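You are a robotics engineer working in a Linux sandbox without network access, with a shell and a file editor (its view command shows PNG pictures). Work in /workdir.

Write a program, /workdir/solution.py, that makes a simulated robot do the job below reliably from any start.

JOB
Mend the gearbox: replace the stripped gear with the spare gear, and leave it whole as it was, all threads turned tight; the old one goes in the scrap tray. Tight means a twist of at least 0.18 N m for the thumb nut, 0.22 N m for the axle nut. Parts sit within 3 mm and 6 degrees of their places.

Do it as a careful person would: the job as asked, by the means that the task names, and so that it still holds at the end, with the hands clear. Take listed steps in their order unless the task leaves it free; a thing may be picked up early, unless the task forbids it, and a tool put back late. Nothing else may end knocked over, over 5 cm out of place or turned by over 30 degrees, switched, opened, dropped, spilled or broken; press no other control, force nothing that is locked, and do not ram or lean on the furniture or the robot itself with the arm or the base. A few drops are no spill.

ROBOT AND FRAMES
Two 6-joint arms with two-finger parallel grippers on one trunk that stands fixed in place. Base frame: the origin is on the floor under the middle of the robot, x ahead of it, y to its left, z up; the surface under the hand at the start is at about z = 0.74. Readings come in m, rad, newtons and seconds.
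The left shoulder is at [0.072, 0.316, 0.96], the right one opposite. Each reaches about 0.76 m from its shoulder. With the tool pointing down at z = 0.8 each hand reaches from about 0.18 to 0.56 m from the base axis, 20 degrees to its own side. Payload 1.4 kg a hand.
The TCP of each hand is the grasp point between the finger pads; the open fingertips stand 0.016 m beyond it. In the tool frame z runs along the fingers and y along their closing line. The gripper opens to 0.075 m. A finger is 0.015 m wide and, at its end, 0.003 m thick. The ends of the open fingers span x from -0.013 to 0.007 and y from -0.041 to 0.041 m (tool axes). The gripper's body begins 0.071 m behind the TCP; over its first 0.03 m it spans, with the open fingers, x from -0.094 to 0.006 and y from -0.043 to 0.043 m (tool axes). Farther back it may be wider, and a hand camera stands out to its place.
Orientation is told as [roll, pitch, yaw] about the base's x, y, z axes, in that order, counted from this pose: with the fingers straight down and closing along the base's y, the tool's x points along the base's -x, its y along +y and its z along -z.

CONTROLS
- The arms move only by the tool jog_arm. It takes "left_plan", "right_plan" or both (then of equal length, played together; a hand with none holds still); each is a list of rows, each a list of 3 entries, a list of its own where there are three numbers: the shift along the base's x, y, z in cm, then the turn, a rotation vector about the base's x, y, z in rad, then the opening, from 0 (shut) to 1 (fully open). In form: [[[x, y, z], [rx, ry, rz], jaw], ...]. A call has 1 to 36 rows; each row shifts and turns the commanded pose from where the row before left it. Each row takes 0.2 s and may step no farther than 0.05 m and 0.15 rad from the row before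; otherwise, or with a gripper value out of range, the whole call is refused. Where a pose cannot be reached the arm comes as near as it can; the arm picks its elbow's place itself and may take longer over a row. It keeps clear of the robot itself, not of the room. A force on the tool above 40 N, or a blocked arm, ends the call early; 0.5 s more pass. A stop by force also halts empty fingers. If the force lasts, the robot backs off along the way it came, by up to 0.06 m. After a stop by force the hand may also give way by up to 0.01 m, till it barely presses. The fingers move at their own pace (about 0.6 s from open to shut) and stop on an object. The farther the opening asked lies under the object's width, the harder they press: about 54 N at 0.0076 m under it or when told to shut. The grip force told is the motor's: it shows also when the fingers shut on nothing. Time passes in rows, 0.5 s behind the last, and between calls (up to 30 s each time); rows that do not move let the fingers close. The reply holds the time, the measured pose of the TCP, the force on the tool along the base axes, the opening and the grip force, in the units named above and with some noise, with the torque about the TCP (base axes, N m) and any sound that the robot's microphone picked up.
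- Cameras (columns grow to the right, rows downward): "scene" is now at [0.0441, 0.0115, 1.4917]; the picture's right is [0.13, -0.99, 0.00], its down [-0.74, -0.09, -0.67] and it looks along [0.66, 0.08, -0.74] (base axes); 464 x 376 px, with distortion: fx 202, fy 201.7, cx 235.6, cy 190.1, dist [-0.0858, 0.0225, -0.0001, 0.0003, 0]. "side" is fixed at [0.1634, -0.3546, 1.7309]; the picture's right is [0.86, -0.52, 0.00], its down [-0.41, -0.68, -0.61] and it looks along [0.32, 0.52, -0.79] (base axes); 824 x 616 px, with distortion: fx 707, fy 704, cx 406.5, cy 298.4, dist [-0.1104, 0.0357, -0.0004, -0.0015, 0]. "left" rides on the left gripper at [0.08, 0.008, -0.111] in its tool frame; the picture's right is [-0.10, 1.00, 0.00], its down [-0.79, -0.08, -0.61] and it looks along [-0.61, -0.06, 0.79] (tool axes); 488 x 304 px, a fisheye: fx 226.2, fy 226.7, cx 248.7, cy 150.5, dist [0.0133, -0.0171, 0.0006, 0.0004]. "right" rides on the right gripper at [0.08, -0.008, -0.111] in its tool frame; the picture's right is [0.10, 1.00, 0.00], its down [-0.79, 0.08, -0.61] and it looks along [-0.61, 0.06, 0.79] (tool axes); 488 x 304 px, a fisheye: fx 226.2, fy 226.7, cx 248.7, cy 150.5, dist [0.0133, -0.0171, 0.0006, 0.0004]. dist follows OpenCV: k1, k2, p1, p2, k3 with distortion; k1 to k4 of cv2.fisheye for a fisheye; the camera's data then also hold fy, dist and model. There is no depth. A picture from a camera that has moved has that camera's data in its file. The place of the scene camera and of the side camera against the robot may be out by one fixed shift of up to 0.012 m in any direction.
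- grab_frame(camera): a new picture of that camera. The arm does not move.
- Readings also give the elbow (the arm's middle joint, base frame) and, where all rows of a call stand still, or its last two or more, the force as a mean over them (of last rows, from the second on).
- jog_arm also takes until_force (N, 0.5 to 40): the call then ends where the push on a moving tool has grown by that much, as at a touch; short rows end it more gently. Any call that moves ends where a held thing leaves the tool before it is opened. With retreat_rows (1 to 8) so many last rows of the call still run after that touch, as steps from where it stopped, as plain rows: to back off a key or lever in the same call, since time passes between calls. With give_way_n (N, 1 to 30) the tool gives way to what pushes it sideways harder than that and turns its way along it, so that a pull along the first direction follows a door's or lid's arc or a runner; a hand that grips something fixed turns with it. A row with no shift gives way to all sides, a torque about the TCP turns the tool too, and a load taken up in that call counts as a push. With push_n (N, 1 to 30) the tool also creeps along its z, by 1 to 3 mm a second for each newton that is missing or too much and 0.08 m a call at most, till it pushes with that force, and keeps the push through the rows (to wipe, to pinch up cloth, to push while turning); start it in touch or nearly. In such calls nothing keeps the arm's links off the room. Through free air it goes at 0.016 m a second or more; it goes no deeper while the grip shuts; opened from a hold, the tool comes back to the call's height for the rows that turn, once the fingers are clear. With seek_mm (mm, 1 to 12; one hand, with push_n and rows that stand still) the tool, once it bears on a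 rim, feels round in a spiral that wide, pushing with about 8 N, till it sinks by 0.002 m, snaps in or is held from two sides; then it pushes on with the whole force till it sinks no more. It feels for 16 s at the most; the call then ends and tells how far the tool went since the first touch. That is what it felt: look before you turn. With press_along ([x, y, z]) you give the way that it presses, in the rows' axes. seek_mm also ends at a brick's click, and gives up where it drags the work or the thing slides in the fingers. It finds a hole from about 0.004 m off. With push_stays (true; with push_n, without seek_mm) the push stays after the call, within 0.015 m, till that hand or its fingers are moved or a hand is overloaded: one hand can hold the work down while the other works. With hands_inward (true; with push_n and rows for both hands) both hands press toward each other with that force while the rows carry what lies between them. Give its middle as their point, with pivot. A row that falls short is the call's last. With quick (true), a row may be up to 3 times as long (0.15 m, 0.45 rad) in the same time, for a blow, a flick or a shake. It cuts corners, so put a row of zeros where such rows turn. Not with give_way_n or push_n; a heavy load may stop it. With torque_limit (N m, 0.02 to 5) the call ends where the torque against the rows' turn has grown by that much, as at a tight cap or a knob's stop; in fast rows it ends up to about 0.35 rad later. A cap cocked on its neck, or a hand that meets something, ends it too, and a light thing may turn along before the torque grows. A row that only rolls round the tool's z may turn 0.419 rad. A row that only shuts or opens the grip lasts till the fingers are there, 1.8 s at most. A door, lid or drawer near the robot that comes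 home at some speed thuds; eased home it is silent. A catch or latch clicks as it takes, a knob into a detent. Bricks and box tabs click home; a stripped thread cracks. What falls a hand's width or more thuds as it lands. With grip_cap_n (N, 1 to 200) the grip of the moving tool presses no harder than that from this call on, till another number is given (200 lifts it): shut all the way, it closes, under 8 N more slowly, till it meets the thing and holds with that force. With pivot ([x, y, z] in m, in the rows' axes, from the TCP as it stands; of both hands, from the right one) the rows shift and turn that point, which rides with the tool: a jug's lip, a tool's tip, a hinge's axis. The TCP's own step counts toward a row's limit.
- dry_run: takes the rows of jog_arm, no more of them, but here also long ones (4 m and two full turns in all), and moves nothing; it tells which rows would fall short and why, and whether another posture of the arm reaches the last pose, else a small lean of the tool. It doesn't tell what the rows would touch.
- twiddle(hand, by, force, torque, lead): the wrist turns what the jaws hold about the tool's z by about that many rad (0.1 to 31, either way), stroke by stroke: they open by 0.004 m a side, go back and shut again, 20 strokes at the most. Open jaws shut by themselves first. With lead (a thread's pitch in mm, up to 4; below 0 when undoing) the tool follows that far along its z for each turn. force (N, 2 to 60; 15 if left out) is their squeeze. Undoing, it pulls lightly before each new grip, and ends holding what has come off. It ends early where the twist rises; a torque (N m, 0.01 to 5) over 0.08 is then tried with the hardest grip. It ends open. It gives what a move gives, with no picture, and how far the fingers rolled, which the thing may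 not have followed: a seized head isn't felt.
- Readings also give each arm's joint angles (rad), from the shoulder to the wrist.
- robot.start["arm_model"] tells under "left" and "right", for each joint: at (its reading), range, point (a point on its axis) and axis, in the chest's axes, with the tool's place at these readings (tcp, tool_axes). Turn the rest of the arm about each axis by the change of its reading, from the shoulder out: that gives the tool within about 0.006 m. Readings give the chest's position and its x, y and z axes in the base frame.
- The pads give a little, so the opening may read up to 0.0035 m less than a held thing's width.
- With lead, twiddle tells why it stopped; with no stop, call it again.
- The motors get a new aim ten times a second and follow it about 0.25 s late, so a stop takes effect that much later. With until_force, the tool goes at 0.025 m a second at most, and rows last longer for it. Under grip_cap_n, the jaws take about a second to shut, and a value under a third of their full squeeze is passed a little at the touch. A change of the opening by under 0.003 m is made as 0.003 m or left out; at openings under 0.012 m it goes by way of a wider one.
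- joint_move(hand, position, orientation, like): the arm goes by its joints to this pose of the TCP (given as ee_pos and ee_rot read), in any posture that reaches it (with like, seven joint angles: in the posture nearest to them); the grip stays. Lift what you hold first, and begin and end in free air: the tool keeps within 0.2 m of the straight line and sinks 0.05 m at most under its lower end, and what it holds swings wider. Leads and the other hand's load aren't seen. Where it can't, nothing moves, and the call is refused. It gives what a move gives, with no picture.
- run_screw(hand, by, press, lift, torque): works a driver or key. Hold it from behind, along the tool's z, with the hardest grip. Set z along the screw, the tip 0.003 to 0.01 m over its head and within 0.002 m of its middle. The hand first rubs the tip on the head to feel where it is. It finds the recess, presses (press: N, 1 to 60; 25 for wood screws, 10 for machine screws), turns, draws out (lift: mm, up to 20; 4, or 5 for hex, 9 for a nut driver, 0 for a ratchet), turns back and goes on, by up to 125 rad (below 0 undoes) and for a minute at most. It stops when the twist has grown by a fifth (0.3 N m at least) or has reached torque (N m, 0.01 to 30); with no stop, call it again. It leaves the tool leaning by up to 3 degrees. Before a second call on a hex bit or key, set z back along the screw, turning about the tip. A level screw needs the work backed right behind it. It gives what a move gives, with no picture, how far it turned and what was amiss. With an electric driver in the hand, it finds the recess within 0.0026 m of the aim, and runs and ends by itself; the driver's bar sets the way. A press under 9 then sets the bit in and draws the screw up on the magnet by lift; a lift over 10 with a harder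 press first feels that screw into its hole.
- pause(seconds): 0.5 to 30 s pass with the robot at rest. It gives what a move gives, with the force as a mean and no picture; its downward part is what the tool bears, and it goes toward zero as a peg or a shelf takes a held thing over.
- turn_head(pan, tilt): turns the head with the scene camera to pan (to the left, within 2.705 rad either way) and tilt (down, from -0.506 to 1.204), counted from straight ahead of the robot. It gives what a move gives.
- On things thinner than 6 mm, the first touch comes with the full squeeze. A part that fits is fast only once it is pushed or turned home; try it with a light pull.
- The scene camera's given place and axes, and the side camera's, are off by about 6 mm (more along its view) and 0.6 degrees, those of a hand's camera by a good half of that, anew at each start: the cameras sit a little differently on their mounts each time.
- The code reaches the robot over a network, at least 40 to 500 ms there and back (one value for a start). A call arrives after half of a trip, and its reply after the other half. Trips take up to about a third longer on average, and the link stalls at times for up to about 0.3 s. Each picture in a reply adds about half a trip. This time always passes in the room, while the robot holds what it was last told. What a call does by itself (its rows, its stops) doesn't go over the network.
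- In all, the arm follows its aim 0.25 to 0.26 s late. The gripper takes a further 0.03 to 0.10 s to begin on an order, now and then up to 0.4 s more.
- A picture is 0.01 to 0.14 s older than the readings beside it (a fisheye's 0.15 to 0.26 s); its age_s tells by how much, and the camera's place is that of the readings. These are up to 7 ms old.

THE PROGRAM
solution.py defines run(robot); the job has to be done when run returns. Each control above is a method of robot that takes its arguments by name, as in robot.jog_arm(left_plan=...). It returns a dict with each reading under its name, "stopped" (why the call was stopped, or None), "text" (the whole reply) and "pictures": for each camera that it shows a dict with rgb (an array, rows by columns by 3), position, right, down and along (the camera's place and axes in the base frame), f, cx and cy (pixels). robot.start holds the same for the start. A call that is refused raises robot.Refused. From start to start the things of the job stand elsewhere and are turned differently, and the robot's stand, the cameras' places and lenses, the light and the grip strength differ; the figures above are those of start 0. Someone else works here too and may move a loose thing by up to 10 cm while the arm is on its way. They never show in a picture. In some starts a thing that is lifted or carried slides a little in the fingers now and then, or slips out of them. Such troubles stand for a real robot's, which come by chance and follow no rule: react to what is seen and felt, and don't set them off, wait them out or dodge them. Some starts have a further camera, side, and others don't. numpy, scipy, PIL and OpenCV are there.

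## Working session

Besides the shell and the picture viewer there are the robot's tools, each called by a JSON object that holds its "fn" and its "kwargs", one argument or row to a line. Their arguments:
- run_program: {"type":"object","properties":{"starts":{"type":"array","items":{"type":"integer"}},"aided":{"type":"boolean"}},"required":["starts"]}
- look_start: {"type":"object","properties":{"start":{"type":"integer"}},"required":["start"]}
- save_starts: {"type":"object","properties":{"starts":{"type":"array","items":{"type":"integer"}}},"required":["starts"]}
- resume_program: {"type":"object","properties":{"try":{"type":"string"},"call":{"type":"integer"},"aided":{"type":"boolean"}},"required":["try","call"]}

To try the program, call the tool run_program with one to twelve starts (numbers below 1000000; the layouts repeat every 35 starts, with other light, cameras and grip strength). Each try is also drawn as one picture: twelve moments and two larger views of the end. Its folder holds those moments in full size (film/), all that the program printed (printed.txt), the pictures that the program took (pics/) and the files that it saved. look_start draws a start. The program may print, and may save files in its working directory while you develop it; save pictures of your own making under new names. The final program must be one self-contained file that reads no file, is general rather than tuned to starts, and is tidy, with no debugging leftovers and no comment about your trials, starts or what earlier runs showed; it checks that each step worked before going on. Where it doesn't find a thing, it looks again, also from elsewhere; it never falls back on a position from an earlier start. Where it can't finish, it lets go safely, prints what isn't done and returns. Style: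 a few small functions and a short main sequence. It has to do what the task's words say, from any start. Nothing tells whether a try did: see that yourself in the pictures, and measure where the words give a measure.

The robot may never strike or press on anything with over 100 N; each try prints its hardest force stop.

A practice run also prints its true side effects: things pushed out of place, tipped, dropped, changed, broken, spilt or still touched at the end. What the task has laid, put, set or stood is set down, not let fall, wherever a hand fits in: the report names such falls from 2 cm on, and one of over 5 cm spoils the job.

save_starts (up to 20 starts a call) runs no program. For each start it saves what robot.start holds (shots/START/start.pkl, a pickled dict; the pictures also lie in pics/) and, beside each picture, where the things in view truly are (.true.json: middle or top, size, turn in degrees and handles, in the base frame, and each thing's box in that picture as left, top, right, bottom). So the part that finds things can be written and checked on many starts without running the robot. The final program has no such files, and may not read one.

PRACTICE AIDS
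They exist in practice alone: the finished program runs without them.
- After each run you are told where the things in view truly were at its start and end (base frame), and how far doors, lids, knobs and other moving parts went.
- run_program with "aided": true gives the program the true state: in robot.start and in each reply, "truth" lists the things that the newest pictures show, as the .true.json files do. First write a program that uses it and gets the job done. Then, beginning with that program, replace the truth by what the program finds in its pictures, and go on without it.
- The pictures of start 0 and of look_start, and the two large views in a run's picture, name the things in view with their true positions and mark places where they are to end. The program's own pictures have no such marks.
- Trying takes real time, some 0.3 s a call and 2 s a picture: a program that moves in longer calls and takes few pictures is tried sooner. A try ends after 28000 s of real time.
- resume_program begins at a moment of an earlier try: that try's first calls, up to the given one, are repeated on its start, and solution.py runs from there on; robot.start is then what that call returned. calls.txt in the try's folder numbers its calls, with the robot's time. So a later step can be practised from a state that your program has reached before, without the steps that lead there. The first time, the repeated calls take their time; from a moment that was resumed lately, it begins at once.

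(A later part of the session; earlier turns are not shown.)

```bash
cd /workdir; cat src/vis.py src/parts.py
```

```text
from collections import namedtuple
from copy import copy
from functools import lru_cache
from itertools import islice, product

import cv2
import numpy as np
from scipy import ndimage
from scipy.spatial.transform import Rotation as Rot


# ---------------------------------------------------------------- poses

def rotation(vector):
    return cv2.Rodrigues(np.asarray(vector, float))[0]


def rotvec(R):
    return Rot.from_matrix(R).as_rotvec()


def pose(p=(0, 0, 0), R=np.eye(3)):
    T = np.eye(4)
    T[:3, :3], T[:3, 3] = R, p
    return T


def upright(p=(0, 0, 0), yaw=0.0):
    return pose(p, rotation([0, 0, yaw]))


def yaw_of(T):
    return np.arctan2(-T[0, 1], T[1, 1])


def apply(T, X):
    return X @ T[:3, :3].T + T[:3, 3]


def inv(T):
    return np.linalg.inv(T)


def norm(v):
    return np.linalg.norm(v, axis=-1)


def unit(v):
    return v / norm(v)[..., None]


def twist(d, pivot):
    """The motion that shifts pivot by d[:3] and turns about it by d[3:]."""
    R = rotation(d[3:])
    return pose(pivot + d[:3] - R @ pivot, R)


def moved(T, d):
    return pose(T[:3, 3] + d[:3], rotation(d[3:]) @ T[:3, :3])


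def difference(A, B):
    """The shift and turn that lead from pose B to pose A."""
    return np.r_[A[:3, 3] - B[:3, 3], rotvec(A[:3, :3] @ B[:3, :3].T)]


def raised(T, dz):
    return pose([0, 0, dz]) @ T


def wrapped(angle, period=2 * np.pi):
    return (angle + period / 2) % period - period / 2


def ramp(x, low, high):
    return np.clip((x - low) / (high - low), 0, 1)


# ---------------------------------------------------------------- pictures

TABLE_Z = 0.74
TABLE_RGB = np.array([105., 135., 155.])
TABLE, RED, YELLOW, BLUE, BLACK, METAL, WHITE, BROWN, BRASS, LIGHT, ANY = range(11)


def sample(image, uv):
    uv = uv.astype(np.float32)
    return cv2.remap(image, uv[..., 0], uv[..., 1], cv2.INTER_LINEAR, borderMode=cv2.BORDER_REPLICATE)


def table_colour(raw):
    px = cv2.GaussianBlur(raw, (0, 0), 2).reshape(-1, 3) + 1
    blue = np.log(px[:, 2] / px[:, 0])
    lit = px[:, 1] > 0.6 * np.percentile(px[:, 1], 75)
    top = np.percentile(blue[lit], 85)
    return np.median(px[lit & (np.abs(blue - top) < 0.08)], 0)


def likeness(rgb):
    """How well each pixel fits each material, from 0 to 1."""
    r, g, b = np.log(np.moveaxis(np.maximum(rgb, 0), -1, 0) + 6)
    light, cool = np.exp(g), b - r
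    red = ramp(r - g, 0.25, 0.55) * ramp(g - b, 0.7, 0.4)
    yellow = ramp(g - b, 0.3, 0.65) * ramp(r - g, 0.75, 0.5)
    blue = ramp(cool, 0.52, 0.75)
    table = ramp(cool, 0.12, 0.27) * ramp(cool, 0.68, 0.52) * ramp(light, 30, 60)
    plain = (1 - red) * (1 - yellow) * (1 - blue)
    black = ramp(light, 100, 65) * plain
    white = ramp(light, 40, 110) * ramp(cool, 0.3, 0.17) * plain
    brown = ramp(-cool, 0.1, 0.35) * (1 - red)
    brass = np.maximum(ramp(-cool, 0.05, 0.4) * ramp(r - g, 0.9, 0.55), 0.3 * black)
    metal, anything = 0.3 + 0.7 * plain, np.ones_like(r)
    return np.stack([table, red, yellow, blue, black, metal, white, brown, brass, 1 - black, anything], -1)


class View:
    """A picture, balanced on the table's colour, with its camera at pose T. free marks the usable pixels."""

    def __init__(self, pic):
        R = np.array([pic['right'], pic['down'], pic['along']]).T
        self.T = pose(pic['position'], Rot.from_matrix(R).as_matrix())
        self.f, self.c = np.array([pic['f'], pic.get('fy', pic['f'])]), np.array([pic['cx'], pic['cy']])
        self.fisheye = pic.get('model') == 'fisheye'
        self.k = np.asarray(pic['dist'], float)[:4 if self.fisheye else 2]
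        raw = pic['rgb'].astype(np.float32)
        self.size = np.array(raw.shape[1::-1])
        self.rgb = cv2.GaussianBlur((raw * (TABLE_RGB / table_colour(raw))).astype(np.float32), (0, 0), 0.6)
        self.dx, self.dy = (cv2.Scharr(self.rgb, cv2.CV_32F, *order) / 32 for order in ((1, 0), (0, 1)))
        self.likeness = likeness(self.rgb)
        v, u = np.indices(raw.shape[:2])
        lit = (cv2.GaussianBlur(raw.max(2), (0, 0), 2) > 8) | (np.hypot(u - self.c[0], v - self.c[1]) < 0.9 * self.f[0])
        self.free = cv2.erode(lit.astype(np.uint8), np.ones((9, 9), np.uint8))

    def bulge(self, a):
        return 1 + sum(k * np.minimum(a, 1.5) ** (2 * i + 2) for i, k in enumerate(self.k))

    def project(self, X):
        P = (X - self.T[:3, 3]) @ self.T[:3, :3]
        r = np.hypot(P[..., 0], P[..., 1]) + 1e-12
        a = np.arctan2(r, P[..., 2]) if self.fisheye else r / np.maximum(P[..., 2], 1e-3)
        return P[..., :2] * (a * self.bulge(a) / r)[..., None] * self.f + self.c

    def rays(self, uv):
        m = (uv - self.c) / self.f
        a = d = norm(m) + 1e-12
        for _ in range(6):
            a = d / self.bulge(a)
        a = a if self.fisheye else np.arctan(a)
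        return np.concatenate([m * (np.sin(a) / d)[..., None], np.cos(a)[..., None]], -1) @ self.T[:3, :3].T

    def pixels(self, uv):
        ij = np.clip(np.round(uv).astype(int), 0, self.size - 1)
        return ij[..., 1], ij[..., 0]

    def is_free(self, uv):
        return np.all((uv > 2) & (uv < self.size - 3), -1) & (self.free[self.pixels(uv)] > 0)


# ---------------------------------------------------------------- shapes

ANGLES = np.linspace(0, 2 * np.pi, 721)


def polar(radius):
    return np.c_[np.cos(ANGLES), np.sin(ANGLES)] * np.reshape(radius, (-1, 1))


def hexagon(flat):
    return flat / np.cos(wrapped(ANGLES, np.pi / 3))


def toothed(count, root, tip):
    return np.interp(np.abs(wrapped(ANGLES * count / (2 * np.pi), 1)), [0.115, 0.305], [tip, root])


def spaced(line, z, step):
    """Evenly spaced points along a level line at height z."""
    length = np.r_[0, np.cumsum(norm(np.diff(line, axis=0)))]
    even = np.linspace(0, length[-1], max(20, int(length[-1] / step)) + 1)
    return np.c_[np.interp(even, length, line[:, 0]), np.interp(even, length, line[:, 1]), np.full(len(even), z)]


class Solid:
    """An upright box (size: a pair of half widths) or tube (size: its radius, or radii by angle), given in mm.

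    edges names those that show well: top, bottom, sides, and the rim of the hole above and underneath."""

    def __init__(self, material, size, z0, z1, edges='tbs', x=0.0, y=0.0, yaw=0.0, bore=0.0):
        self.material, self.edges, self.T = material, edges, upright([x / 1e3, y / 1e3, 0], yaw)
        self.z, self.bore, self.size = np.array([z0, z1]) / 1e3, bore / 1e3, np.array(size) / 1e3
        self.is_box, self.is_round = self.size.size == 2, self.size.size == 1
        self.outline = self.size * [[1, 1], [-1, 1], [-1, -1], [1, -1], [1, 1]] if self.is_box else polar(self.size)
        self.radius = norm(self.outline).max()
        step = 0.002 if self.is_box or self.is_round else 0.0012
        self.rims = [spaced(self.outline, z, step) for z, key in zip(self.z, 'bt') if key in edges]
        self.rims += [spaced(polar(self.bore), z, step) for z, key in zip(self.z, 'uh') if key in edges]
        scales = np.linspace(self.bore / self.radius, 1, int((self.radius - self.bore) / 0.003) + 2)
        rings = [(scale, z) for scale in scales for z in self.z] + [(1, z) for z in np.arange(*self.z, 0.003)[1:]]
        self.points = apply(self.T, np.vstack([spaced(self.outline * scale, z, 0.003) for scale, z in rings]))

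    def hit(self, o, d):
        """The distance along each ray from o to this solid, both in the solid's frame."""
        d = np.where(np.abs(d) < 1e-9, 1e-9, d)
        near, far = np.sort((self.z[:, None] - o[2]) / d[:, 2], 0)
        if self.is_box:
            for i in (0, 1):
                a, b = np.sort((np.array([-1, 1])[:, None] * self.size[i] - o[i]) / d[:, i], 0)
                near, far = np.maximum(near, a), np.minimum(far, b)
        else:
            flat = d[:, 0] ** 2 + d[:, 1] ** 2
            mid = -(d[:, :2] @ o[:2]) / flat
            off = o[:2] @ o[:2] - mid ** 2 * flat
            outer, inner = (np.sqrt(np.maximum(r ** 2 - off, 0) / flat) for r in (self.radius, self.bore))
            near, far = np.maximum(near, mid - outer), np.minimum(far, mid + outer)
            near = np.where(np.abs(near - mid) < inner, mid + inner, near)
        near = np.where((near < far) & (near > 0), near, np.inf)
        if not self.is_box and not self.is_round:
            i = np.flatnonzero(np.isfinite(near))
            t = near[i] + (far[i] - near[i]) * np.linspace(0, 1, 10)[:, None] ** 2
            x, y = o[0] + t * d[i, 0], o[1] + t * d[i, 1]
            inside = np.hypot(x, y) < np.interp(np.arctan2(-y, -x) + np.pi, ANGLES, self.size)
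            near[i] = np.where(inside, t, np.inf).min(0)
        return near

    def lines(self, o):
        """Polylines along the edges that may show from o."""
        if 's' not in self.edges:
            return self.rims
        bearing = unit(self.outline - o[:2]) @ [-o[1], o[0]]
        levels = max(4, int(np.ptp(self.z) / 0.002))
        return self.rims + [np.linspace(np.r_[c, self.z[0]], np.r_[c, self.z[1]], levels)
                            for c in self.outline[[bearing.argmin(), bearing.argmax()]]]


def placed(parts):
    return [(solid, part.T @ solid.T) for part in parts for solid in part.solids]


def cast(parts, origin, rays):
    """The distance to, and the material of, the first solid along each ray."""
    depth, material = np.full(len(rays), np.inf), np.full(len(rays), TABLE)
    for solid, T in placed(parts):
        to = apply(T, np.array([0, 0, solid.z.mean()])) - origin
        close = np.flatnonzero((rays @ to) ** 2 > to @ to - solid.radius ** 2 - np.ptp(solid.z) ** 2 / 4)
        if len(close):
            t = solid.hit((origin - T[:3, 3]) @ T[:3, :3], rays[close] @ T[:3, :3])
            material[close[t < depth[close]]] = solid.material
            depth[close] = np.minimum(depth[close], t)
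    return depth, material


# ---------------------------------------------------------------- laying shapes on a picture's edges

SEEN = 0.4  # the share of its edges from which on a thing counts as seen


def normals(view, X, along):
    """Normals of edge points in the picture, and how many pixels of edge each point stands for."""
    tangent = (view.project(X + 0.05 * along) - view.project(X)) * 20
    return unit(tangent[:, ::-1] * [-1, 1] + 1e-9), norm(tangent)


def visible_edges(view, parts, others):
    """The parts' edge points that show: places, normals, materials either side, weights and owners."""
    eye = view.T[:3, 3]
    lines = [(i, apply(T, line)) for i, part in enumerate(parts) for solid, T in placed([part])
             for line in solid.lines((eye - T[:3, 3]) @ T[:3, :3])]
    X, along = np.vstack([(l[1:] + l[:-1]) / 2 for _, l in lines]), np.vstack([np.diff(l, axis=0) for _, l in lines])
    owner = np.concatenate([np.full(len(l) - 1, i) for i, l in lines])
    uv, (normal, length) = view.project(X), normals(view, X, along)
    i = np.flatnonzero(view.is_free(uv + 2 * normal) & view.is_free(uv - 2 * normal))
    i = i[cast(parts + others, eye, unit(X[i] - eye))[0] > norm(X[i] - eye) - 0.0012]
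    sides = np.array([cast(parts + others, eye, view.rays(uv[i] + s * normal[i]))[1] for s in (-1.8, 1.8)])
    weight = np.minimum(length[i] / 2.5, 1) * np.where(sides[0] == sides[1], 0.4, 1)
    return X[i], normal[i], sides, weight, owner[i]


def find_edges(view, X, normal, sides, reach):
    """The best few edges in the picture across each point: their offsets in pixels, and their scores."""
    s = np.arange(-reach - 2, reach + 2.1, 0.5)
    grid = view.project(X)[:, None] + s[None, :, None] * normal[:, None]
    dx, dy = sample(view.dx, grid), sample(view.dy, grid)
    across = norm(dx * normal[:, :1, None] + dy * normal[:, 1:, None])
    total = np.sqrt((dx ** 2 + dy ** 2).sum(2)) + 1e-3
    free = view.is_free(grid)
    fit = [view.likeness[(*view.pixels(grid), material[:, None])] * free for material in sides]
    here = across[:, 4:-4]
    score = (here >= across[:, 3:-5]) * (here > across[:, 5:-3]) * ramp(here, 2, 14) * (across / total)[:, 4:-4] ** 4
    score *= (0.05 + fit[0][:, :-8]) * (0.05 + fit[1][:, 8:]) * free[:, 4:-4]
    before, after = across[:, 2:-6], across[:, 6:-2]
    offset = s[4:-4] + np.clip(0.5 * (after - before) / np.maximum(2 * here - before - after, 1e-3), -0.5, 0.5)
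    best = np.argsort(-score, 1)[:, :4]
    return np.take_along_axis(offset, best, 1), np.take_along_axis(score, best, 1)


def jacobian(view, X, normal, pivot):
    uv = view.project(X)
    G = np.stack([((view.project(X + 1e-5 * e) - uv) * normal).sum(1) for e in np.eye(3)], 1) / 1e-5
    return np.hstack([G, np.cross(X - pivot, G)])


def match(offset, score, predicted, sigma):
    """How surely each point has an edge near its predicted offset, and where that is."""
    p = score * np.exp(-0.5 * ((offset - predicted[:, None]) / sigma) ** 2)
    total = p.sum(1) + 1e-12
    return total / (total + 0.1), (p * offset).sum(1) / total


def settle(J, edges, weight, slack, so_far, reach):
    """The step that lays the points on the edges found, trusting ever nearer ones only; and how surely each lies."""
    step = np.zeros(len(slack))
    for sigma in np.repeat(np.geomspace(reach / 2, 0.6, 6), 3):
        sure, target = match(*edges, J @ step, sigma)
        Jw = J.T * sure * weight / (sigma ** 2 + 1)
        step = np.linalg.solve(Jw @ J + np.diag(slack ** -2), Jw @ target - so_far / slack ** 2)
    return step, sure


def align(view, parts, others, pivot, slack, reach=(8, 3, 2), held=None):
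    """Move the camera (about pivot) and the parts, each within its slack, till the parts' edges lie on the picture's.

    held moves with the camera. Notes in each part how much of its edges should show and what share was found."""
    if not parts:
        return
    slack = np.concatenate([slack] + [part.slack for part in parts]) + 1e-6
    so_far = np.zeros(len(slack))
    for part in parts:
        part.shown = part.found = 0.0
    for r in reach:
        X, normal, sides, weight, owner = visible_edges(view, parts, others + [held] * bool(held))
        if len(X) < 8:
            return
        J = np.zeros((len(X), 1 + len(parts), 6))
        J[:, 0] = -jacobian(view, X, normal, pivot)
        J[range(len(X)), 1 + owner] = jacobian(view, X, normal, np.array([part.T[:3, 3] for part in parts])[owner])
        step, sure = settle(J.reshape(len(X), -1), find_edges(view, X, normal, sides, r), weight, slack, so_far, r)
        so_far += step
        for thing in [view] + [held] * bool(held):
            thing.T = twist(step[:6], pivot) @ thing.T
        for i, (part, d) in enumerate(zip(parts, step[6:].reshape(-1, 6))):
            part.T, part.shown = moved(part.T, d), weight[owner == i].sum()
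            part.found = (sure * weight)[owner == i].sum() / (part.shown + 1)


def lay_on(view, part, others, slack, reach=(8, 3, 2)):
    """Fit one part to a picture whose camera is placed already."""
    part.slack = slack
    align(view, [part], others, view.T[:3, 3], np.zeros(6), reach)


def swivelled(view, parts):
    """The camera's pose, panned and tilted to where the parts best cover their own colours in the picture."""
    eye, rays = view.T[:3, 3], view.rays(np.argwhere(view.free[::4, ::4])[:, ::-1] * 4.0)
    material = cast(parts, eye, rays)[1]
    rays, material = rays[material != TABLE], material[material != TABLE]
    evidence = view.likeness * (1 - view.likeness[..., :1])
    turns = [rotation(view.T[:3, :2] @ angles) for angles in product(np.linspace(-0.14, 0.14, 29), repeat=2)]
    R = max(turns, key=lambda R: evidence[(*view.pixels(view.project(eye + rays @ R)), material)].sum())
    return pose(eye, R @ view.T[:3, :3])


def agreement(view, part, others):
    """The share of a part's edges that the picture has where the part is thought to be."""
    X, normal, sides, weight, _ = visible_edges(view, [part], others)
    if len(X) < 8:
        return 0.0
    return match(*find_edges(view, X, normal, sides, 2), np.zeros(len(X)), 1.0)[0] @ weight / (weight.sum() + 1)


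def find_turn(view, part, others):
    """Turn a part about its axis to where its teeth, lobes or holes fit the picture clearly better, if anywhere."""
    step = np.pi if part.is_long else 0.0015 / part.radius
    start, turns, scores = part.T, wrapped(np.arange(0, part.period - 1e-6, step), part.period), []
    for turn in turns:
        part.T = start @ upright(yaw=turn)
        scores.append(agreement(view, part, others) - 0.03 * (abs(turn) > 0.1))
    part.T = start @ upright(yaw=turns[np.argmax(scores)]) if scores else start


def examine(view, part, guesses, others, slack):
    """Fit a part from the best of some guesses at its pose, the first being the likeliest; whether it shows."""
    fits = []
    for guess in guesses:
        part.T = guess
        lay_on(view, part, others, slack)
        strain = np.sum(((part.T - guess)[:3, 3] / (slack[:3] + 1e-4)) ** 2)
        fits.append((part.found - 0.02 * strain - 0.05 * bool(fits), part.T))
        if fits[-1][0] > 0.55 and strain < 2:
            break
    part.T = max(fits, key=lambda fit: fit[0])[1]
    if not part.is_long:
        find_turn(view, part, others)
    lay_on(view, part, others, slack / 2, (3, 2))
    return part.found > SEEN and part.shown > 15


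# ---------------------------------------------------------------- finding things

STEP = 0.003


def square(half):
    n = int(half / STEP)
    return np.moveaxis(np.mgrid[-n:n + 1, -n:n + 1], 0, -1) * STEP


def footprint(part, yaw):
    """The part's materials as seen from above, the cells that show it, and a ring of cells around it."""
    gap = 0.003 + np.ptp(part.solids[0].z) / 2
    cells, known = square(part.radius + gap + 0.012), part.T
    part.T = upright(yaw=yaw)
    rays = unit(np.insert(cells.reshape(-1, 2), 2, -10.0, 1))
    material = cast([part], np.array([0, 0, 10.0]), rays)[1].reshape(cells.shape[:2])
    part.T, away = known, ndimage.distance_transform_edt(~ndimage.binary_fill_holes(material != TABLE)) * STEP
    return material, material != TABLE, (away > gap) & (away < gap + 0.01)


def likely_poses(view, part, centre, span, others, backdrop=TABLE):
    """Scores and upright poses, level with centre and within span of it, where the picture looks most like the part."""
    middle, eye = part.solids[0].z.mean() + 0.003, view.T[:3, 3]
    grid = np.insert(square(span + part.radius), 2, middle, 2) + centre
    uv, hidden = view.project(grid), np.isfinite(cast(others, eye, unit(grid - eye).reshape(-1, 3))[0])
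    free = (view.is_free(uv) & ~hidden.reshape(grid.shape[:2])).astype(np.float32)
    like = view.likeness[view.pixels(uv)] * free[..., None]
    like[..., 1:ANY] *= 1 - like[..., :1]
    total = lambda image, cells: cv2.filter2D(image, -1, cells.astype(np.float32), borderType=cv2.BORDER_CONSTANT)
    yaws, scores = np.arange(16 if part.is_long else 1) * np.pi / 16, []
    for yaw in yaws:
        material, inside, ring = footprint(part, yaw)
        fit = sum(total(like[..., m], material == m) for m in np.unique(material[inside]))
        around = total(like[..., backdrop], ring) / (total(free, ring) * 0.8 + ring.sum() * 0.2)
        scores.append(fit / (total(free, inside) * 0.6 + inside.sum() * 0.4) * around ** 2)
    best, turn = np.max(scores, 0), yaws[np.argmax(scores, 0)]
    peaks = np.argwhere((best == ndimage.maximum_filter(best, 15)) & (best > 0.12))
    peaks = [tuple(ij) for ij in peaks if all(norm(grid[tuple(ij)][:2] - p.T[:2, 3]) > 0.02 for p in others)]
    peaks = sorted(peaks, key=lambda ij: -best[ij])[:3]
    return [(best[ij], upright(grid[ij] - [0, 0, middle], turn[ij])) for ij in peaks]


def is_bare(view, X, others):
    """Whether the picture shows plain table under the points X, as far as the known things let it be seen."""
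    under = view.project(X * [1, 1, 0] + [0, 0, TABLE_Z])
    region = cv2.fillPoly(np.zeros_like(view.free), [cv2.convexHull(np.round(under).astype(np.int32))], 1)
    odd = cv2.dilate(region, np.ones((13, 13))) * view.free * (view.likeness[..., TABLE] < 0.3)
    rows, columns = np.nonzero(odd)
    odd[rows, columns] = np.isinf(cast(others, view.T[:3, 3], view.rays(np.c_[columns, rows].astype(float)))[0])
    return ndimage.binary_opening(odd, np.ones((7, 7))).sum() < 100


def stray_places(view, part, others):
    """Places, on the table or on other things, where the picture has a part's colour and nothing known accounts for it."""
    eye, body = view.T[:3, 3], part.solids[0]
    rays = view.rays(np.argwhere(np.ones_like(view.free))[:, ::-1].astype(float))
    depth, expected = cast(others, eye, rays)
    depth = np.minimum(depth, (eye[2] - TABLE_Z) / np.maximum(-rays[:, 2], 0.1))
    like = view.likeness.reshape(len(rays), -1)
    odd = like[:, body.material] * (1 - like[range(len(rays)), expected]) * (1 - like[:, TABLE])
    blobs = ndimage.label(ndimage.binary_opening(odd.reshape(view.free.shape) * view.free > 0.4, np.ones((3, 3))))[0]
    for pixels in ndimage.value_indices(blobs.ravel(), ignore_value=0).values():
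        distance, ray = np.percentile(depth[pixels], 20), unit(rays[pixels].mean(0))
        if 0.15 < len(pixels[0]) * (distance / view.f[0]) ** 2 / cv2.contourArea(body.outline.astype(np.float32)) < 2.5:
            yield eye + ray * (distance + part.middle[2] / ray[2])


def colour_gain(view, part, others):
    """By how much the part's outline holds its own colours rather than those of what would show without it."""
    eye, uv = view.T[:3, 3], view.project(apply(part.T, part.points[::5]))
    uv = uv[view.is_free(uv)]
    (near, own), (far, other) = (cast(things, eye, view.rays(uv)) for things in ([part], others))
    like, shows = view.likeness[view.pixels(uv)], np.flatnonzero(near < far)
    return (like[shows, own[shows]] - like[shows, other[shows]]).sum() / (len(shows) + 5)


def lies(part, middle):
    """Poses, upright and upside down first, in which a part may lie about its middle."""
    turns = np.arange(8 if part.is_long else 1) * np.pi / 8
    for tilt, count in zip(np.radians([0, 180, 35, 65, 90, 115, 145]), (1, 1, 6, 8, 12, 8, 6)):
        for angles in product(np.arange(count) * 2 * np.pi / count, [tilt], turns):
            yield pose(middle, Rot.from_euler('ZYZ', angles).as_matrix()) @ pose(-part.middle)


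def fit_lie(views, part, T, others, slack, reach):
    """Fit a part to each picture in turn, beginning at T; its score, its pose and whether the pictures bear that out."""
    part.T, scores = T, []
    for view in views:
        ray, gap = part.T[:3, 3] - view.T[:3, 3], apply(part.T, part.points)[:, 2].min() - TABLE_Z
        if gap < 0.02:
            part.T = pose(-ray * gap / ray[2]) @ part.T
        lay_on(view, part, others, np.repeat(slack, 3), reach)
        scores.append((part.found, np.sqrt(part.shown), colour_gain(view, part, others)))
    found, size, colour = np.transpose(scores)
    return (found * size) @ (1 + colour), part.T, found.mean() > 0.35 and colour.max() > 0.3


def find_lie(views, part, p, others):
    """The pose of a part that lies in any way near p, if these pictures show it."""
    fits = []
    for view in views:
        q = min(stray_places(view, part, others), key=lambda q: norm(q - p), default=p + 1)
        if norm(q - p) < 0.05:
            reach = (int(max(4, 0.35 * view.f[0] * part.radius / norm(q - view.T[:3, 3]))), 4, 2)
            rough = [fit_lie([view], part, T, others, (0.005, 0.2), reach) for T in lies(part, q)]
            for _, part.T, _ in rough[:2] + sorted(rough[2:], key=lambda fit: -fit[0])[:6]:
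                find_turn(view, part, others)
                T = fit_lie(views, part, part.T, others, (0.003, 0.1), (4, 2))[1]
                fits.append(fit_lie(views, part, T, others, (0.002, 0.05), (3, 2)))
    _, T, borne_out = max(fits, key=lambda fit: fit[0], default=(0, None, False))
    return T if borne_out else None
from vis import *


# ---------------------------------------------------------------- the things of the job (sizes in mm)

class Part:
    """A rigid thing. T is its pose, slack how far that may be out, period the turn after which it looks the same.

    seat is its place in the gearbox (y, z, yaw in degrees); grip is how it is held there: the height of the TCP
    over its foot, its width between the fingers, the opening to come with and the hand's yaw in degrees.
    clear is the height of the pin it goes over; mesh names the part that sets its turn, with the ratio;
    thread is a nut's pitch, its length of thread and the span of yaws, in degrees, that leave the hand room.
    waists are where else it can be held: height, width, and the angle of the closing line to its faces."""

    def __init__(self, name, solids, period=0, seat=(0, 0, 0), grip=(0, 0, 0, 0), clear=0, mesh=None,
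                 thread=(0, 0, 0, 0), weight=0.4, reversible=False, waists=()):
        self.name, self.solids, self.period, self.weight = name, solids, np.radians(period), weight
        self.seat = upright([0, seat[0] / 1e3, seat[1] / 1e3], np.radians(seat[2]))
        self.grip_z, self.width, self.opening = np.array(grip[:3]) / 1e3
        self.hand_yaw, self.clear = np.radians(grip[3]), clear / 1e3
        self.mesh, self.pitch, self.run, self.sweep = mesh, thread[0] / 1e3, thread[1] / 1e3, thread[2:]
        self.radius = max(solid.radius + norm(solid.T[:3, 3]) for solid in solids)
        self.height, self.is_long = max(solid.z[1] for solid in solids), period >= 180
        self.points = np.vstack([solid.points for solid in solids])
        self.middle, self.reversible = self.points.mean(0), reversible
        self.hull = self.points[::len(self.points) // 500 + 1]
        self.waists = [(min(self.grip_z - 0.008, self.height - 0.005), self.width, 0), *waists,
                       (self.height / 2, self.height, np.pi / 2)]
        self.T, self.slack, self.shown, self.found, self.upset = None, np.zeros(6), 0.0, 0.0, False
        self.lean, self.span = 0.0, None

    def stand_in(self, T):
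        """A copy of the part, at another pose."""
        twin = copy(self)
        twin.T = T
        return twin


PIN_Y, PINION_Y, STUDS_Y, BRIDGE_Y = -42.9, -83.2, (47.7, -113.0), -32.6


def frame_solids():
    """What never comes off, with the origin on the table under the axle."""
    solids = [Solid(METAL, (36.9, 93.9), 22, 28.9, 't', y=-32.5),
              Solid(BRASS, 10.8, 28.9, 48), Solid(METAL, 5.85, 48, 132.7), Solid(METAL, 3.75, 132.7, 152.4, 'ts'),
              Solid(BRASS, 9, 28.9, 31, 'tb', y=PIN_Y), Solid(METAL, 3.65, 31, 71.1, y=PIN_Y)]
    for foot, leg, screw in ((-131.8, -121, -136.7), (66.3, 56, 71.4)):
        solids += [Solid(BLACK, (34.7, 15), 0, 1.6, 't', y=foot), Solid(BLACK, (34.7, 5), 0, 22, '', y=leg)]
        solids += [Solid(METAL, 3.7, 2, 3, 't', x, screw) for x in (-21.8, 21.8)]
    for y in STUDS_Y:
        solids += [Solid(BRASS, hexagon(6.26), 28.9, 64, y=y, yaw=0.54), Solid(METAL, 2.9, 64, 84, 'ts', y=y)]
    return solids


def gear(name, material):
    return Part(name, [Solid(material, toothed(20, 22.3, 27.3), 0, 11.5, 'tu', bore=4.2),
                       Solid(material, toothed(10, 9.55, 14.6), 11.5, 28.7, 'th', bore=4.2)],
                36, (PIN_Y, 32, -90), (32, 27, 48, -54), 71, ('pinion', -12 / 20), waists=[(0.007, 0.053, 0)])


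def thumb_nut(name, y, sweep):
    return Part(name, [Solid(BRASS, 13.2, 4.7, 15, 'tbsh', bore=3.1), Solid(BRASS, 7, 0, 4.7, 'bu', bore=3.1),
                       Solid(ANY, 3.1, 0.3, 14.7, '')],
                0, (y, 74, 0), (20, 25, 41, 0), 84, thread=(1, 6.2, *sweep))


def make_parts():
    holes = [Solid(ANY, r, 10, 10.05, 't', y=y - BRIDGE_Y)
             for r, y in ((13.7, 0), (4.9, PIN_Y), (3.3, STUDS_Y[0]), (3.3, STUDS_Y[1]))]
    spokes = [Solid(YELLOW, (2.8, 44.8), 4, 20.4, 't', yaw=k * np.pi / 3) for k in range(3)]
    rounded = (np.abs(polar(1) / [65, 55]) ** 11).sum(1) ** (-1 / 11)
    parts = [
        Part('frame', frame_solids()),
        Part('pinion', [Solid(BRASS, toothed(12, 12, 16.7), 0, 11.9, 't'), Solid(METAL, 3.6, 11.9, 12.4, 't')],
             30, (PINION_Y, 32, 15)),
        gear('stripped gear', BROWN),
        gear('spare gear', WHITE),
        Part('output gear', [Solid(METAL, toothed(24, 27, 31.8), 0, 10.6, 'tbs', yaw=np.pi / 24),
                             Solid(BLACK, 12.74, 10.6, 48),
                             Solid(BLACK, hexagon(9.36), 48, 77.1, 'tsh', yaw=np.pi / 2, bore=6.5)],
             60, (0, 48, 0), (44, 24.5, 45, 90), 152.4, ('spare gear', -10 / 24), weight=1.3),
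        Part('bridge', [Solid(RED, (20.9, 94.2), 0.7, 10)] + holes,
             360, (BRIDGE_Y, 64, 0), (17, 41, 62, -90), 152.4, weight=1.6, reversible=True),
        thumb_nut('near thumb nut', STUDS_Y[1], (-100, 100)),
        thumb_nut('far thumb nut', STUDS_Y[0], (40, 115)),
        Part('wheel', [Solid(YELLOW, 48.9, 0, 24.4, 'th', bore=44.8), Solid(BLACK, 59.85, 6, 20.5, bore=48.9),
                       Solid(YELLOW, 18.8, 0, 36.5, 'ts'), Solid(ANY, hexagon(9.92), 36.5, 36.55, 't', yaw=np.pi / 2)]
             + spokes, 60, (0, 96, 0), (41, 37, 56, -90), 152.4, ('output gear', 1), weight=2.0),
        Part('spacer', [Solid(METAL, 14.95, 0, 9, 'tbshu', bore=4.76)],
             0, (0, 133.3, 0), (18, 29, 50, 90), 152.4, reversible=True),
        Part('axle nut', [Solid(BLUE, 18 + 1.7 * np.cos(5 * ANGLES), 5.7, 18.7, 'tb'), Solid(BLUE, 14, 0, 5.7, 'b'),
                          Solid(ANY, 5.8, -0.05, 18.75, 'tb')],
             72, (0, 142, -18), (19, 36, 58, 0), 152.4, thread=(1.25, 7.7, -115, 115)),
        Part('tray', [Solid(RED, rounded, 0, 28)], 180)]
    return {part.name: part for part in parts}
```

```bash
cd /workdir; cat src/arm.py src/bench.py
```

```text
from parts import *


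# ---------------------------------------------------------------- the arms

DOWN = np.diag([-1., 1., -1.])
JOINTS = [0, 1, 3, 4, 5, 6]
LAG = np.array([[8, 26, 13, 19, 16, 15], [8, 33, 19, 20, 16.5, 15]]) / 1e3  # by friction, going up and down
STIFFNESS = np.array([80, 80, 80, 10, 10, 10])  # N m for each rad
MOUNTS = {'left': pose([.0805, .0078, -.1105], rotation([-.4966, -.5473, 1.6017])),
          'right': pose([.0806, -.0080, -.1115], rotation([-.5335, -.4835, 1.4155]))}
FINGER = np.array([[7.5, 2.26, 13.3], [7.5, 6.93, -13.2], [7.5, 23.1, -52.2],  # the front face's outer edge
                   [-45.6, 0, -45], [-7.25, 0, 16], [7.5, 0, 13.3]]) / 1e3
WRIST = pose([-0.044, 0, -0.185])  # in the tool's frame
OPEN = 0.075


class Failed(Exception):
    """A step that could not be done."""


def hand_pose(p, yaw, lean=0.0):
    """The tool at p, turned by yaw, its fingers leaning away from the camera by lean."""
    return pose(p, rotation([0, 0, yaw]) @ rotation([0, -lean, 0]) @ DOWN)


def lean_of(T):
    return np.arctan2(-T[2, 0], -T[2, 2])


def on_finger(points, sign, opening):
    return (points + [0, opening / 2, 0]) * [1, sign, 1]


@lru_cache(16)
def hand_points(opening):
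    """Points on the fingers, the gripper's body and its camera, in the tool's frame."""
    levels = np.array([[-9, 3, 16], [-26, 7, -13], [-50, 23, -52], [-62, 23, -71]]) / 1e3
    levels = np.vstack([np.linspace(a, b, 5) for a, b in zip(levels, levels[1:])])
    finger = np.array([[x, y, z] for back, outer, z in levels for x in np.linspace(back, .0075, 7) for y in (0, outer)])
    grid = lambda x, y, z: np.stack(np.meshgrid(x, y, z), -1).reshape(-1, 3) / 1e3
    return np.vstack([on_finger(finger, 1, opening), on_finger(finger, -1, opening),
                      grid(np.linspace(-94, 7, 11), np.linspace(-46, 46, 10), [-71]),
                      grid([-94, 7], [-46, 0, 46], np.linspace(-220, -100, 5)),
                      grid(np.linspace(15, 98, 9), [-22, -11, 0, 11, 22], [-100])])


class Chain:
    """Kinematics of one arm."""

    def __init__(self, start, side):
        m, chest = start['arm_model'][side], np.array(start['chest position'])
        self.zero, self.limits = np.array(m['at'])[JOINTS], np.array(m['range'])[JOINTS]
        self.points, self.axes = np.array(m['point'])[JOINTS] + chest, unit(np.array(m['axis'])[JOINTS])
        self.tool = pose(m['tcp'] + chest, Rot.from_matrix(np.array(m['tool_axes']).T).as_matrix())

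    def forward(self, q, point=np.zeros(3)):
        """The tool's pose, and the Jacobian of a point in the tool."""
        T, points, axes = np.eye(4), [], []
        for on_axis, axis, angle in zip(self.points, self.axes, q - self.zero):
            points.append(apply(T, on_axis))
            axes.append(T[:3, :3] @ axis)
            R = rotation(axis * angle)
            T = T @ pose(on_axis - R @ on_axis, R)
        T, axes = T @ self.tool, np.array(axes)
        return T, np.vstack([np.cross(axes, apply(T, point) - points).T, axes.T])

    def inverse(self, T, q, point=np.zeros(3), margin=0.03, elbow=0.375):
        """Joint angles near q that put a point in the tool where T has it, the tool turned as nearly so as can be."""
        weight = np.array([1, 1, 1, .03, .03, .03])
        low, high = self.limits[:, 0] + margin, self.limits[:, 1] - margin
        low[2] = elbow  # a straight elbow spoils the aim and the force readings
        q = np.clip(q, low, high)
        for _ in range(40):
            here, J = self.forward(q, point)
            error, J = difference(T @ pose(point), here @ pose(point)) * weight, J * weight[:, None]
            step = np.linalg.solve(J.T @ J + 1e-6 * np.eye(6), J.T @ error)
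            J[:, ((q <= low) & (step < 0)) | ((q >= high) & (step > 0))] = 0
            step = np.linalg.solve(J.T @ J + 1e-6 * np.eye(6), J.T @ error)
            if np.abs(step).max() < 1e-5:
                break
            q = np.clip(q + step * min(1, 0.3 / np.abs(step).max()), low, high)
        return q

    def bearing(self, p):
        x, y = p[:2] - self.points[0, :2]
        return np.arctan2(y, x)


class Arm:
    """One arm. Its poses are true ones: the readings, corrected by the error of the wrist that its camera last showed."""

    def __init__(self, robot, side):
        self.robot, self.side, self.chain = robot, side, Chain(robot.start, side)
        self.mount, self.error, self.sign = MOUNTS[side], np.zeros(6), 1 if side == 'left' else -1
        self.opening, self.rows, self.point, self.load = OPEN, [], np.zeros(3), 0.0
        self.read(robot.start)
        self.aim = self.reading

    def read(self, reply):
        get = lambda name: np.array(reply[f'{self.side}_{name}'])
        self.stopped = reply['stopped'] or ('out of reach' if 'out of reach' in reply['text'] else None)
        self.width, self.force, self.torque = float(get('width')), get('wrist_force'), get('torque')
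        read = pose(get('ee_pos'), Rot.from_euler('xyz', get('ee_rot')).as_matrix() @ DOWN)
        q = get('joint angles')[JOINTS]
        T, J = self.chain.forward(q)
        JW = J.T * [100, 100, 100, 1, 1, 1]
        self.q = q + np.linalg.solve(JW @ J + np.eye(6), JW @ difference(read, T))
        self.reading = pose(read[:3, 3], self.chain.forward(self.q)[0][:3, :3])

    def heading(self, T):
        return np.kron(np.eye(2), rotation([0, 0, self.chain.bearing((T @ WRIST)[:3, 3])]))

    def offset(self, T, error):
        return moved(T @ WRIST, self.heading(T) @ error) @ inv(WRIST)

    @property
    def tool(self):
        return self.offset(self.reading, self.error)

    def correct(self, tool):
        self.error = self.heading(self.reading).T @ difference(tool @ WRIST, self.reading @ WRIST)

    def as_read(self, T):
        return self.offset(T, -self.error)

    def shortfall(self, T, easily):
        """By how much the tool would miss T, with more or less of a margin kept in every joint."""
        T, bearing = self.as_read(T), self.chain.bearing(T[:3, 3])
        guess = np.array([-bearing, 0.7, 1.4, 1.0, 1.57, wrapped(yaw_of(T) - bearing)])
        q = self.chain.inverse(T, guess, np.zeros(3), *((0.1, 0.75) if easily else (0.05, 0.55)))
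        return norm(difference(T, self.chain.forward(q)[0]))

    def way(self, goal):
        """Place, yaw and lean of the tool at close steps on a straight way to goal, the hand turning by its front."""
        a, b = (np.r_[T[:3, 3], yaw_of(T), lean_of(T)] for T in (self.tool, goal))
        for end in (a, b):
            end[3] = self.chain.bearing(end) + wrapped(end[3] - self.chain.bearing(end))
        return np.linspace(a, b, 2 + int(max(norm(b[:2] - a[:2]) / 0.01, norm(b[3:] - a[3:]) / 0.08)))

    def meets_robot(self, goal):
        """Whether the robot itself would keep the tool from coming down to goal."""
        way = self.way(raised(goal, 0.05))
        poses = [hand_pose(w[:3], *w[3:]) for w in way[[len(way) // 2, -1]]] + [goal]
        aims = [self.aim] + [self.as_read(T) for T in poses]
        rows = [self.row(difference(b, a)) for a, b in zip(aims, aims[1:])]
        return f' {len(rows)} (' in self.robot.dry_run(**{self.side + '_plan': rows})['text']

    def picture(self):
        return View(self.robot.grab_frame(camera=self.side)['pictures'][self.side])

    def view(self):
        """A picture from the hand, with the gripper itself marked as not free."""
        view, tool = self.picture(), self.tool
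        view.T = tool @ self.mount
        root = np.array([[7.5, 24, -52], [7.5, 25, -66], [-70, 24, -70], [-70, 0, -70], [7.5, 0, -66]]) / 1e3
        tip = FINGER[[0, 1, 4, 5]] + [0, 0, 0.001]
        patches = [on_finger(patch, sign, self.width) for sign in (-1, 1)
                   for patch in (np.vstack([tip, [-.026, 0, -.013]]), np.vstack([FINGER[1:5], root]))]
        patches.append(np.array([[x, y * (0.045 + 0.3 * self.width), z] for y in np.linspace(-1, 1, 7)
                                 for x, z in ((0.008, -0.058), (0.008, -0.13))]))
        for patch in patches:
            hull = cv2.convexHull(np.round(view.project(apply(tool, patch))).astype(np.int32))
            cv2.fillPoly(view.free, [hull], 0)
            cv2.polylines(view.free, [hull], True, 0, 3)
        return view

    def calibrate(self):
        """Find how the camera sits on the hand, from the outlines of the open fingers; how well they showed."""
        view, so_far = self.picture(), np.zeros(6)
        spans = [(0, 1, .1, .9, 14), (1, 2, .1, .9, 20), (3, 4, .25, .85, 20), (5, 0, .2, .8, 4)]
        points = np.vstack([FINGER[a] + np.linspace(t0, t1, n)[:, None] * (FINGER[b] - FINGER[a])
                            for a, b, t0, t1, n in spans])
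        along = np.vstack([np.tile(unit(FINGER[b] - FINGER[a]) / 500, (n, 1)) for a, b, _, _, n in spans])
        X = np.vstack([on_finger(points, sign, OPEN) for sign in (1, -1)])
        along = np.vstack([along * [sign, 1, sign] for sign in (1, -1)])
        view.T, sides = MOUNTS[self.side], np.tile([[LIGHT], [BLACK]], len(X))
        for reach in (10, 4, 2):
            normal = normals(view, X, along)[0]
            step, sure = settle(-jacobian(view, X, normal, view.T[:3, 3]), find_edges(view, X, normal, sides, reach),
                                2.0, np.repeat([0.0025, 0.005], 3), so_far, reach)
            so_far += step
            view.T = moved(view.T, step)
        self.mount = view.T
        return min(half.mean() for half in np.split(sure, 2))

    def resync(self):
        """Put the command where the arm is."""
        here = self.reading
        angles = Rot.from_matrix(here[:3, :3] @ DOWN).as_euler('xyz')
        try:
            self.read(self.robot.joint_move(hand=self.side, position=here[:3, 3].tolist(), orientation=angles.tolist()))
            self.aim = here
        except self.robot.Refused:
            self.aim = here if self.stopped else self.aim

    def row(self, d):
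        return [np.round(d[:3] * 100, 7).tolist(), np.round(d[3:], 7).tolist(), float(self.opening / OPEN)]

    def queue(self, aims):
        """Add rows that run through these commanded poses."""
        for T in aims:
            d = difference(T, self.aim)
            n = int(max(norm(d[:3]) / 0.045, norm(d[3:]) / 0.145)) + 1
            self.rows += [self.row(d / n)] * n
            self.aim = T

    def play(self, aims=(), **options):
        """Run the queued rows, then these commanded poses; True unless the call was stopped."""
        self.queue(aims)
        rows, self.rows = self.rows, []
        for i in range(0, len(rows), 36):
            self.read(self.robot.jog_arm(**{self.side + '_plan': rows[i:i + 36]}, **options))
            if self.stopped:
                return False
        return True

    def leading(self, path):
        """Commands for a path of joint angles, each joint led by as much as friction and load make it lag."""
        path = np.array([self.q] + list(path))
        ahead = path[np.minimum(np.arange(1, len(path)) + 1, len(path) - 1)] - path[:-1]
        way, aims = np.zeros(6), []
        for q, step in zip(path[1:], ahead):
            way = np.where(np.abs(step) > 1e-5, np.sign(step), way) * (np.ptp(path, axis=0) > 0.002)
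            sag = self.load * self.chain.forward(q, self.point)[1][2] / STIFFNESS
            lead = q + way * np.where(way > 0, *LAG) + abs(way) * sag
            aims.append(self.chain.forward(np.clip(lead, *(self.chain.limits.T + [[0.003], [-0.003]])))[0])
        return aims

    def follow(self, path, rest=2, **options):
        aims = self.leading(path)
        return self.play(aims + aims[-1:] * rest, **options)

    def joints(self, poses):
        path = [self.q]
        for T in poses:
            path.append(self.chain.inverse(self.as_read(T), path[-1], self.point))
        return path[1:]

    def eased(self, poses, speed):
        """A pose for each row on the way through these, gently starting and ending."""
        poses = [self.tool] + list(poses)
        steps = [difference(b, a) for a, b in zip(poses, poses[1:])]
        time = np.cumsum([0] + [max(norm(d[:3]) / speed, norm(d[3:]) / 0.13) + 1e-6 for d in steps])
        s = np.linspace(0, 1, int(1.5 * time[-1]) + 3)[1:]
        index = np.interp(s * s * (3 - 2 * s) * time[-1], time, range(len(time))) * (1 - 1e-9)
        return [moved(poses[int(k)], steps[int(k)] * (k % 1)) for k in index]

    def go(self, *poses, speed=0.03, **options):
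        return self.follow(self.joints(self.eased(poses, speed)), **options)

    def nudge(self, shift):
        """A small level shift of the working point by the wrist alone, whose joints move finest."""
        step = np.zeros(6)
        step[3:5] = np.linalg.solve(self.chain.forward(self.q, self.point)[1][:2, 3:5], shift[:2])
        self.follow([self.q + step * s for s in (0.5, 1)])

    def grip(self, opening, **options):
        self.opening = opening
        self.play([self.aim] * 2, **options)
from arm import *


# ---------------------------------------------------------------- the bench: what stands where, and getting about

# how far a pose may be out, in shift and turn
ON_SEAT = np.array([0, 0, 0, 0, 0, 0.1])
ON_TABLE = np.array([0.005, 0.005, 0, 0, 0, 0.1])
PARKED = np.array([0.0007, 0.0007, 0, 0, 0, 0.02])
ON_PIN = np.array([0.0007, 0.0007, 0.003, 0.02, 0.02, 0.03])
IN_HAND = np.array([0.0015, 0.002, 0, 0.03, 0.03, 0.05])
TAUGHT = np.array([0.0015, 0.0015, 0.001, 0.006, 0.006, 0.006])
TRACKED, ADRIFT = np.repeat([0.003, 0.015], 3), np.repeat([0.01, 0.06], 3)
NEAR, WIDE = (8, 3, 2), (22, 10, 4, 2)
PAD = np.array([0, 0, 0.008])
CELL, MAP_CORNER, MAP_SIZE = 0.002, np.array([0.0, -0.7]), np.array([500, 750])
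EMPTY = 0.004


def grasp_pose(part, p, yaw, lean=0.0):
    return hand_pose(p + [0, 0, part.grip_z - PAD[2]], yaw, lean) @ pose(-PAD)


def cells(X):
    return tuple(np.clip(np.round((X[:, :2] - MAP_CORNER) / CELL).astype(int), 0, MAP_SIZE - 1).T)


def height_map(parts, margin):
    """How high things reach within margin of each cell of the table."""
    heights = np.full(MAP_SIZE, TABLE_Z, np.float32)
    for part in parts:
        X = apply(part.T, part.points).astype(np.float32)
        np.maximum.at(heights, cells(X), X[:, 2])
    return cv2.dilate(heights, cv2.getStructuringElement(cv2.MORPH_ELLIPSE, (2 * round(margin / CELL) + 1,) * 2))


def lift_needed(heights, tool, opening):
    """How much higher a hand has to be to clear everything: its fingertips barely, its body well."""
    points = hand_points(opening)
    X = apply(tool, points)
    return max(0, (heights[cells(X)] + np.clip(0.004 - 0.15 * points[:, 2], 0, 0.014) - X[:, 2]).max())


class Bench:
    """What is known of the things on the table, and the arms' ways of looking and moving among them.

    The hands steer by the mounted and the parked parts. reserved holds stand-ins for parts that are yet to be parked,
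    taken those for spots that proved not to be free, and barred the poses that a hand could not get to."""

    def __init__(self, robot):
        self.robot, self.parts = robot, make_parts()
        self.left, self.right = self.arms = Arm(robot, 'left'), Arm(robot, 'right')
        self.frame, self.mounted, self.parked = self.parts['frame'], [], []
        self.held = self.holder = self.in_hand = None
        self.taught, self.reserved, self.taken, self.barred = {}, {}, [], []

    def standing(self, *without):
        return [part for part in self.parts.values() if part.T is not None and part not in (self.held, *without)]

    def loosen(self, part):
        """Steer by this part no longer."""
        self.mounted, self.parked = ([p for p in parts if p is not part] for parts in (self.mounted, self.parked))

    def seat(self, part):
        return self.frame.T @ part.seat

    def hand_yaw(self, part):
        """The left hand's yaw for gripping the part on its seat."""
        bearing = self.left.chain.bearing(self.seat(part)[:3, 3])
        return bearing + np.clip(wrapped(yaw_of(self.frame.T) + part.hand_yaw - bearing), -1.85, 1.75)

    def has_room(self, arm, tool, opening, heights, easily=True):
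        """Whether a hand can get to this pose: clear of things, the robot, and the table's far side and left end."""
        x, y, z = apply(tool, hand_points(opening)).T
        axle = self.frame.T[:3, 3]
        inside = (x > np.where(z < 0.815, 0.18, 0.11)) & (x < max(axle[0] + 0.1, tool[0, 3] + 0.05))
        return (np.all(inside & (y < axle[1] + 0.275)) and lift_needed(heights, tool, opening) < 0.004
                and all(norm((T - tool)[:2, 3]) > 0.025 or norm(difference(T, tool)[3:]) > 0.35 for T in self.barred)
                and arm.shortfall(tool, easily) < 0.01 and arm.shortfall(raised(tool, 0.04), False) < 0.03
                and not ((x.min() < 0.2 or tool[1, 3] * arm.sign < 0) and arm.meets_robot(tool)))

    def fit(self, view, arm, part=None, slack=TRACKED, reach=NEAR):
        """Correct the arm's pose, and that of one loose part, from a picture of that arm's."""
        fitted = self.mounted + self.parked + [part] * bool(part)
        for p in fitted:
            p.slack = ON_TABLE if p is part else PARKED * (p in self.parked)
        if self.held:
            self.held.T = arm.tool @ self.in_hand
        view.T = arm.tool @ arm.mount
        align(view, fitted, self.standing(*fitted), arm.tool[:3, 3], slack, reach, self.held)
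        arm.correct(view.T @ inv(arm.mount))

    def gearbox_found(self):
        shown = sum(part.shown for part in self.mounted)
        return sum(part.found * part.shown for part in self.mounted) / shown if shown > 60 else None

    def belief(self, arm):
        return arm.error, {part: part.T for part in self.standing()}

    def believe(self, arm, belief):
        arm.error, poses = belief
        for part, T in poses.items():
            part.T = T

    def look(self, arm, taught=None):
        """Take a picture and fit what is known to it, ever more widely if the gearbox is not where it was thought.

        taught is the arm's error at an earlier visit to this place, where it had a better view."""
        arm.error, usual = (arm.error, TRACKED) if taught is None else (taught, TAUGHT)
        view, before = arm.view(), self.belief(arm)
        best, to_beat = before, SEEN
        for attempt, (slack, reach) in enumerate(((usual, NEAR), (ADRIFT, WIDE), (ADRIFT, NEAR))):
            if attempt == 2:
                arm.correct(swivelled(view, self.standing()) @ inv(arm.mount))
            self.fit(view, arm, None, slack, reach)
            found = self.gearbox_found() or float(attempt == 0)
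            if found > to_beat:
                best, to_beat = self.belief(arm), found + 0.08
            self.believe(arm, best if to_beat > 0.6 or attempt == 2 else before)
            view.T = arm.tool @ arm.mount
            if to_beat > 0.6:
                break
        return view

    def overview(self):
        return View(self.robot.grab_frame(camera='scene')['pictures']['scene'])

    def check_hold(self, arm, taught=None):
        """See how the held part sits in the fingers, in which it may have turned or slid; return the picture."""
        part, view = self.held, self.look(arm, taught)
        others = [p.stand_in(inv(arm.tool) @ p.T) for p in self.standing()]
        guesses = [raised(self.in_hand, 0.0025 * k) for k in (0, 1, 2, 3, 4, 5, 6, -1, -2)]
        view.T = arm.mount
        examine(view, part, guesses, others, IN_HAND)
        self.in_hand = part.T if part.found > 0.3 else self.in_hand
        view.T, part.T, arm.point = arm.tool @ arm.mount, arm.tool @ self.in_hand, self.in_hand[:3, 3]
        return view

    def check_grip(self, arm):
        if arm is self.holder and arm.width < EMPTY:
            part, T = self.release(), arm.tool @ self.in_hand
            below = height_map(self.standing(part), 0.004)[cells(T[None, :3, 3])][0]
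            part.T, part.upset = upright([*T[:2, 3], below], yaw_of(T)), True
            raise Failed(f'the {part.name} left the fingers')

    def move(self, arm, *poses, **options):
        """Go through poses in free air; fail if something is in the way or the held part is gone."""
        stopped = None if arm.go(*poses, **options) else arm.stopped
        if stopped:
            arm.resync()
        self.check_grip(arm)
        if stopped:
            self.barred.append(poses[-1])
            raise Failed(f'the {arm.side} arm was stopped: {stopped}')

    def travel(self, arm, goal):
        """Go to a pose, with the other arm at rest."""
        self.rest(self.right if arm is self.left else self.left)
        self.carry(arm, goal)

    def carry(self, arm, goal):
        """Go to a pose over all that is in the way, and no higher than that needs."""
        heights, points = height_map(self.standing(), 0.012), hand_points(max(arm.width, arm.opening))
        if arm is self.holder:
            points = np.vstack([points, apply(self.in_hand, self.held.hull)])
        way = arm.way(goal)
        start, end = way[[0, -1], 2]
        X = [apply(hand_pose(w[:3], *w[3:]), points) for w in way]
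        need = way[:, 2] + 0.02 + [(heights[cells(x)] - x[:, 2]).max() for x in X]
        need = np.maximum(need, max(min(start, end), 0 if arm is self.holder or len(way) < 5 else TABLE_Z + 0.105))
        need[0], need[-1] = max(need[0], start), max(need[-1], end)
        need = ndimage.maximum_filter1d(need, 7)
        way[:, 2] = np.minimum(np.maximum.accumulate(need), np.maximum.accumulate(need[::-1])[::-1])
        across = [hand_pose(w[:3], *w[3:]) for w in way]
        if way[0, 2] > start + 0.004:
            self.move(arm, across[0], speed=0.015)
        self.move(arm, *across)
        if way[-1, 2] > end + 0.004:
            self.move(arm, goal, speed=0.012)
        arm.resync()
        self.check_grip(arm)

    def rest(self, arm):
        goal = hand_pose([0.3, 0.316 * arm.sign, 0.95], 0)
        if norm((goal - arm.tool)[:3, 3]) > 0.03:
            self.carry(arm, goal)

    def trim(self, arm, goal, tolerance, in_height=0.002):
        """Nudge the working point level with the table till it is over where goal has it."""
        for _ in range(2):
            off = apply(goal, arm.point) - apply(arm.tool, arm.point)
            if abs(off[2]) > in_height or norm(off[:2]) > 0.004:
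                self.move(arm, goal, speed=0.006)
            elif norm(off[:2]) > tolerance:
                arm.nudge(off)

    def hold(self, arm, part):
        """Note that the shut fingers have the part, which they have centred."""
        self.loosen(part)
        self.held, self.holder, self.in_hand = part, arm, inv(arm.tool) @ part.T
        self.in_hand[1, 3] -= apply(self.in_hand, np.array([0, 0, part.waists[0][0]]))[1]
        arm.point, arm.load = self.in_hand[:3, 3], part.weight

    def release(self):
        """Note that the hand bears its part no longer, and return that part."""
        part, arm = self.held, self.holder
        self.held, self.holder, arm.point, arm.load = None, None, np.zeros(3), 0.0
        return part

    def let_go(self, arm):
        """Open the fingers with no strain left in the arm, and draw them up."""
        arm.resync()
        arm.grip(min(arm.width + 0.018, OPEN))
        if self.held:
            self.release()
        self.move(arm, raised(arm.tool, 0.028), speed=0.01)
```

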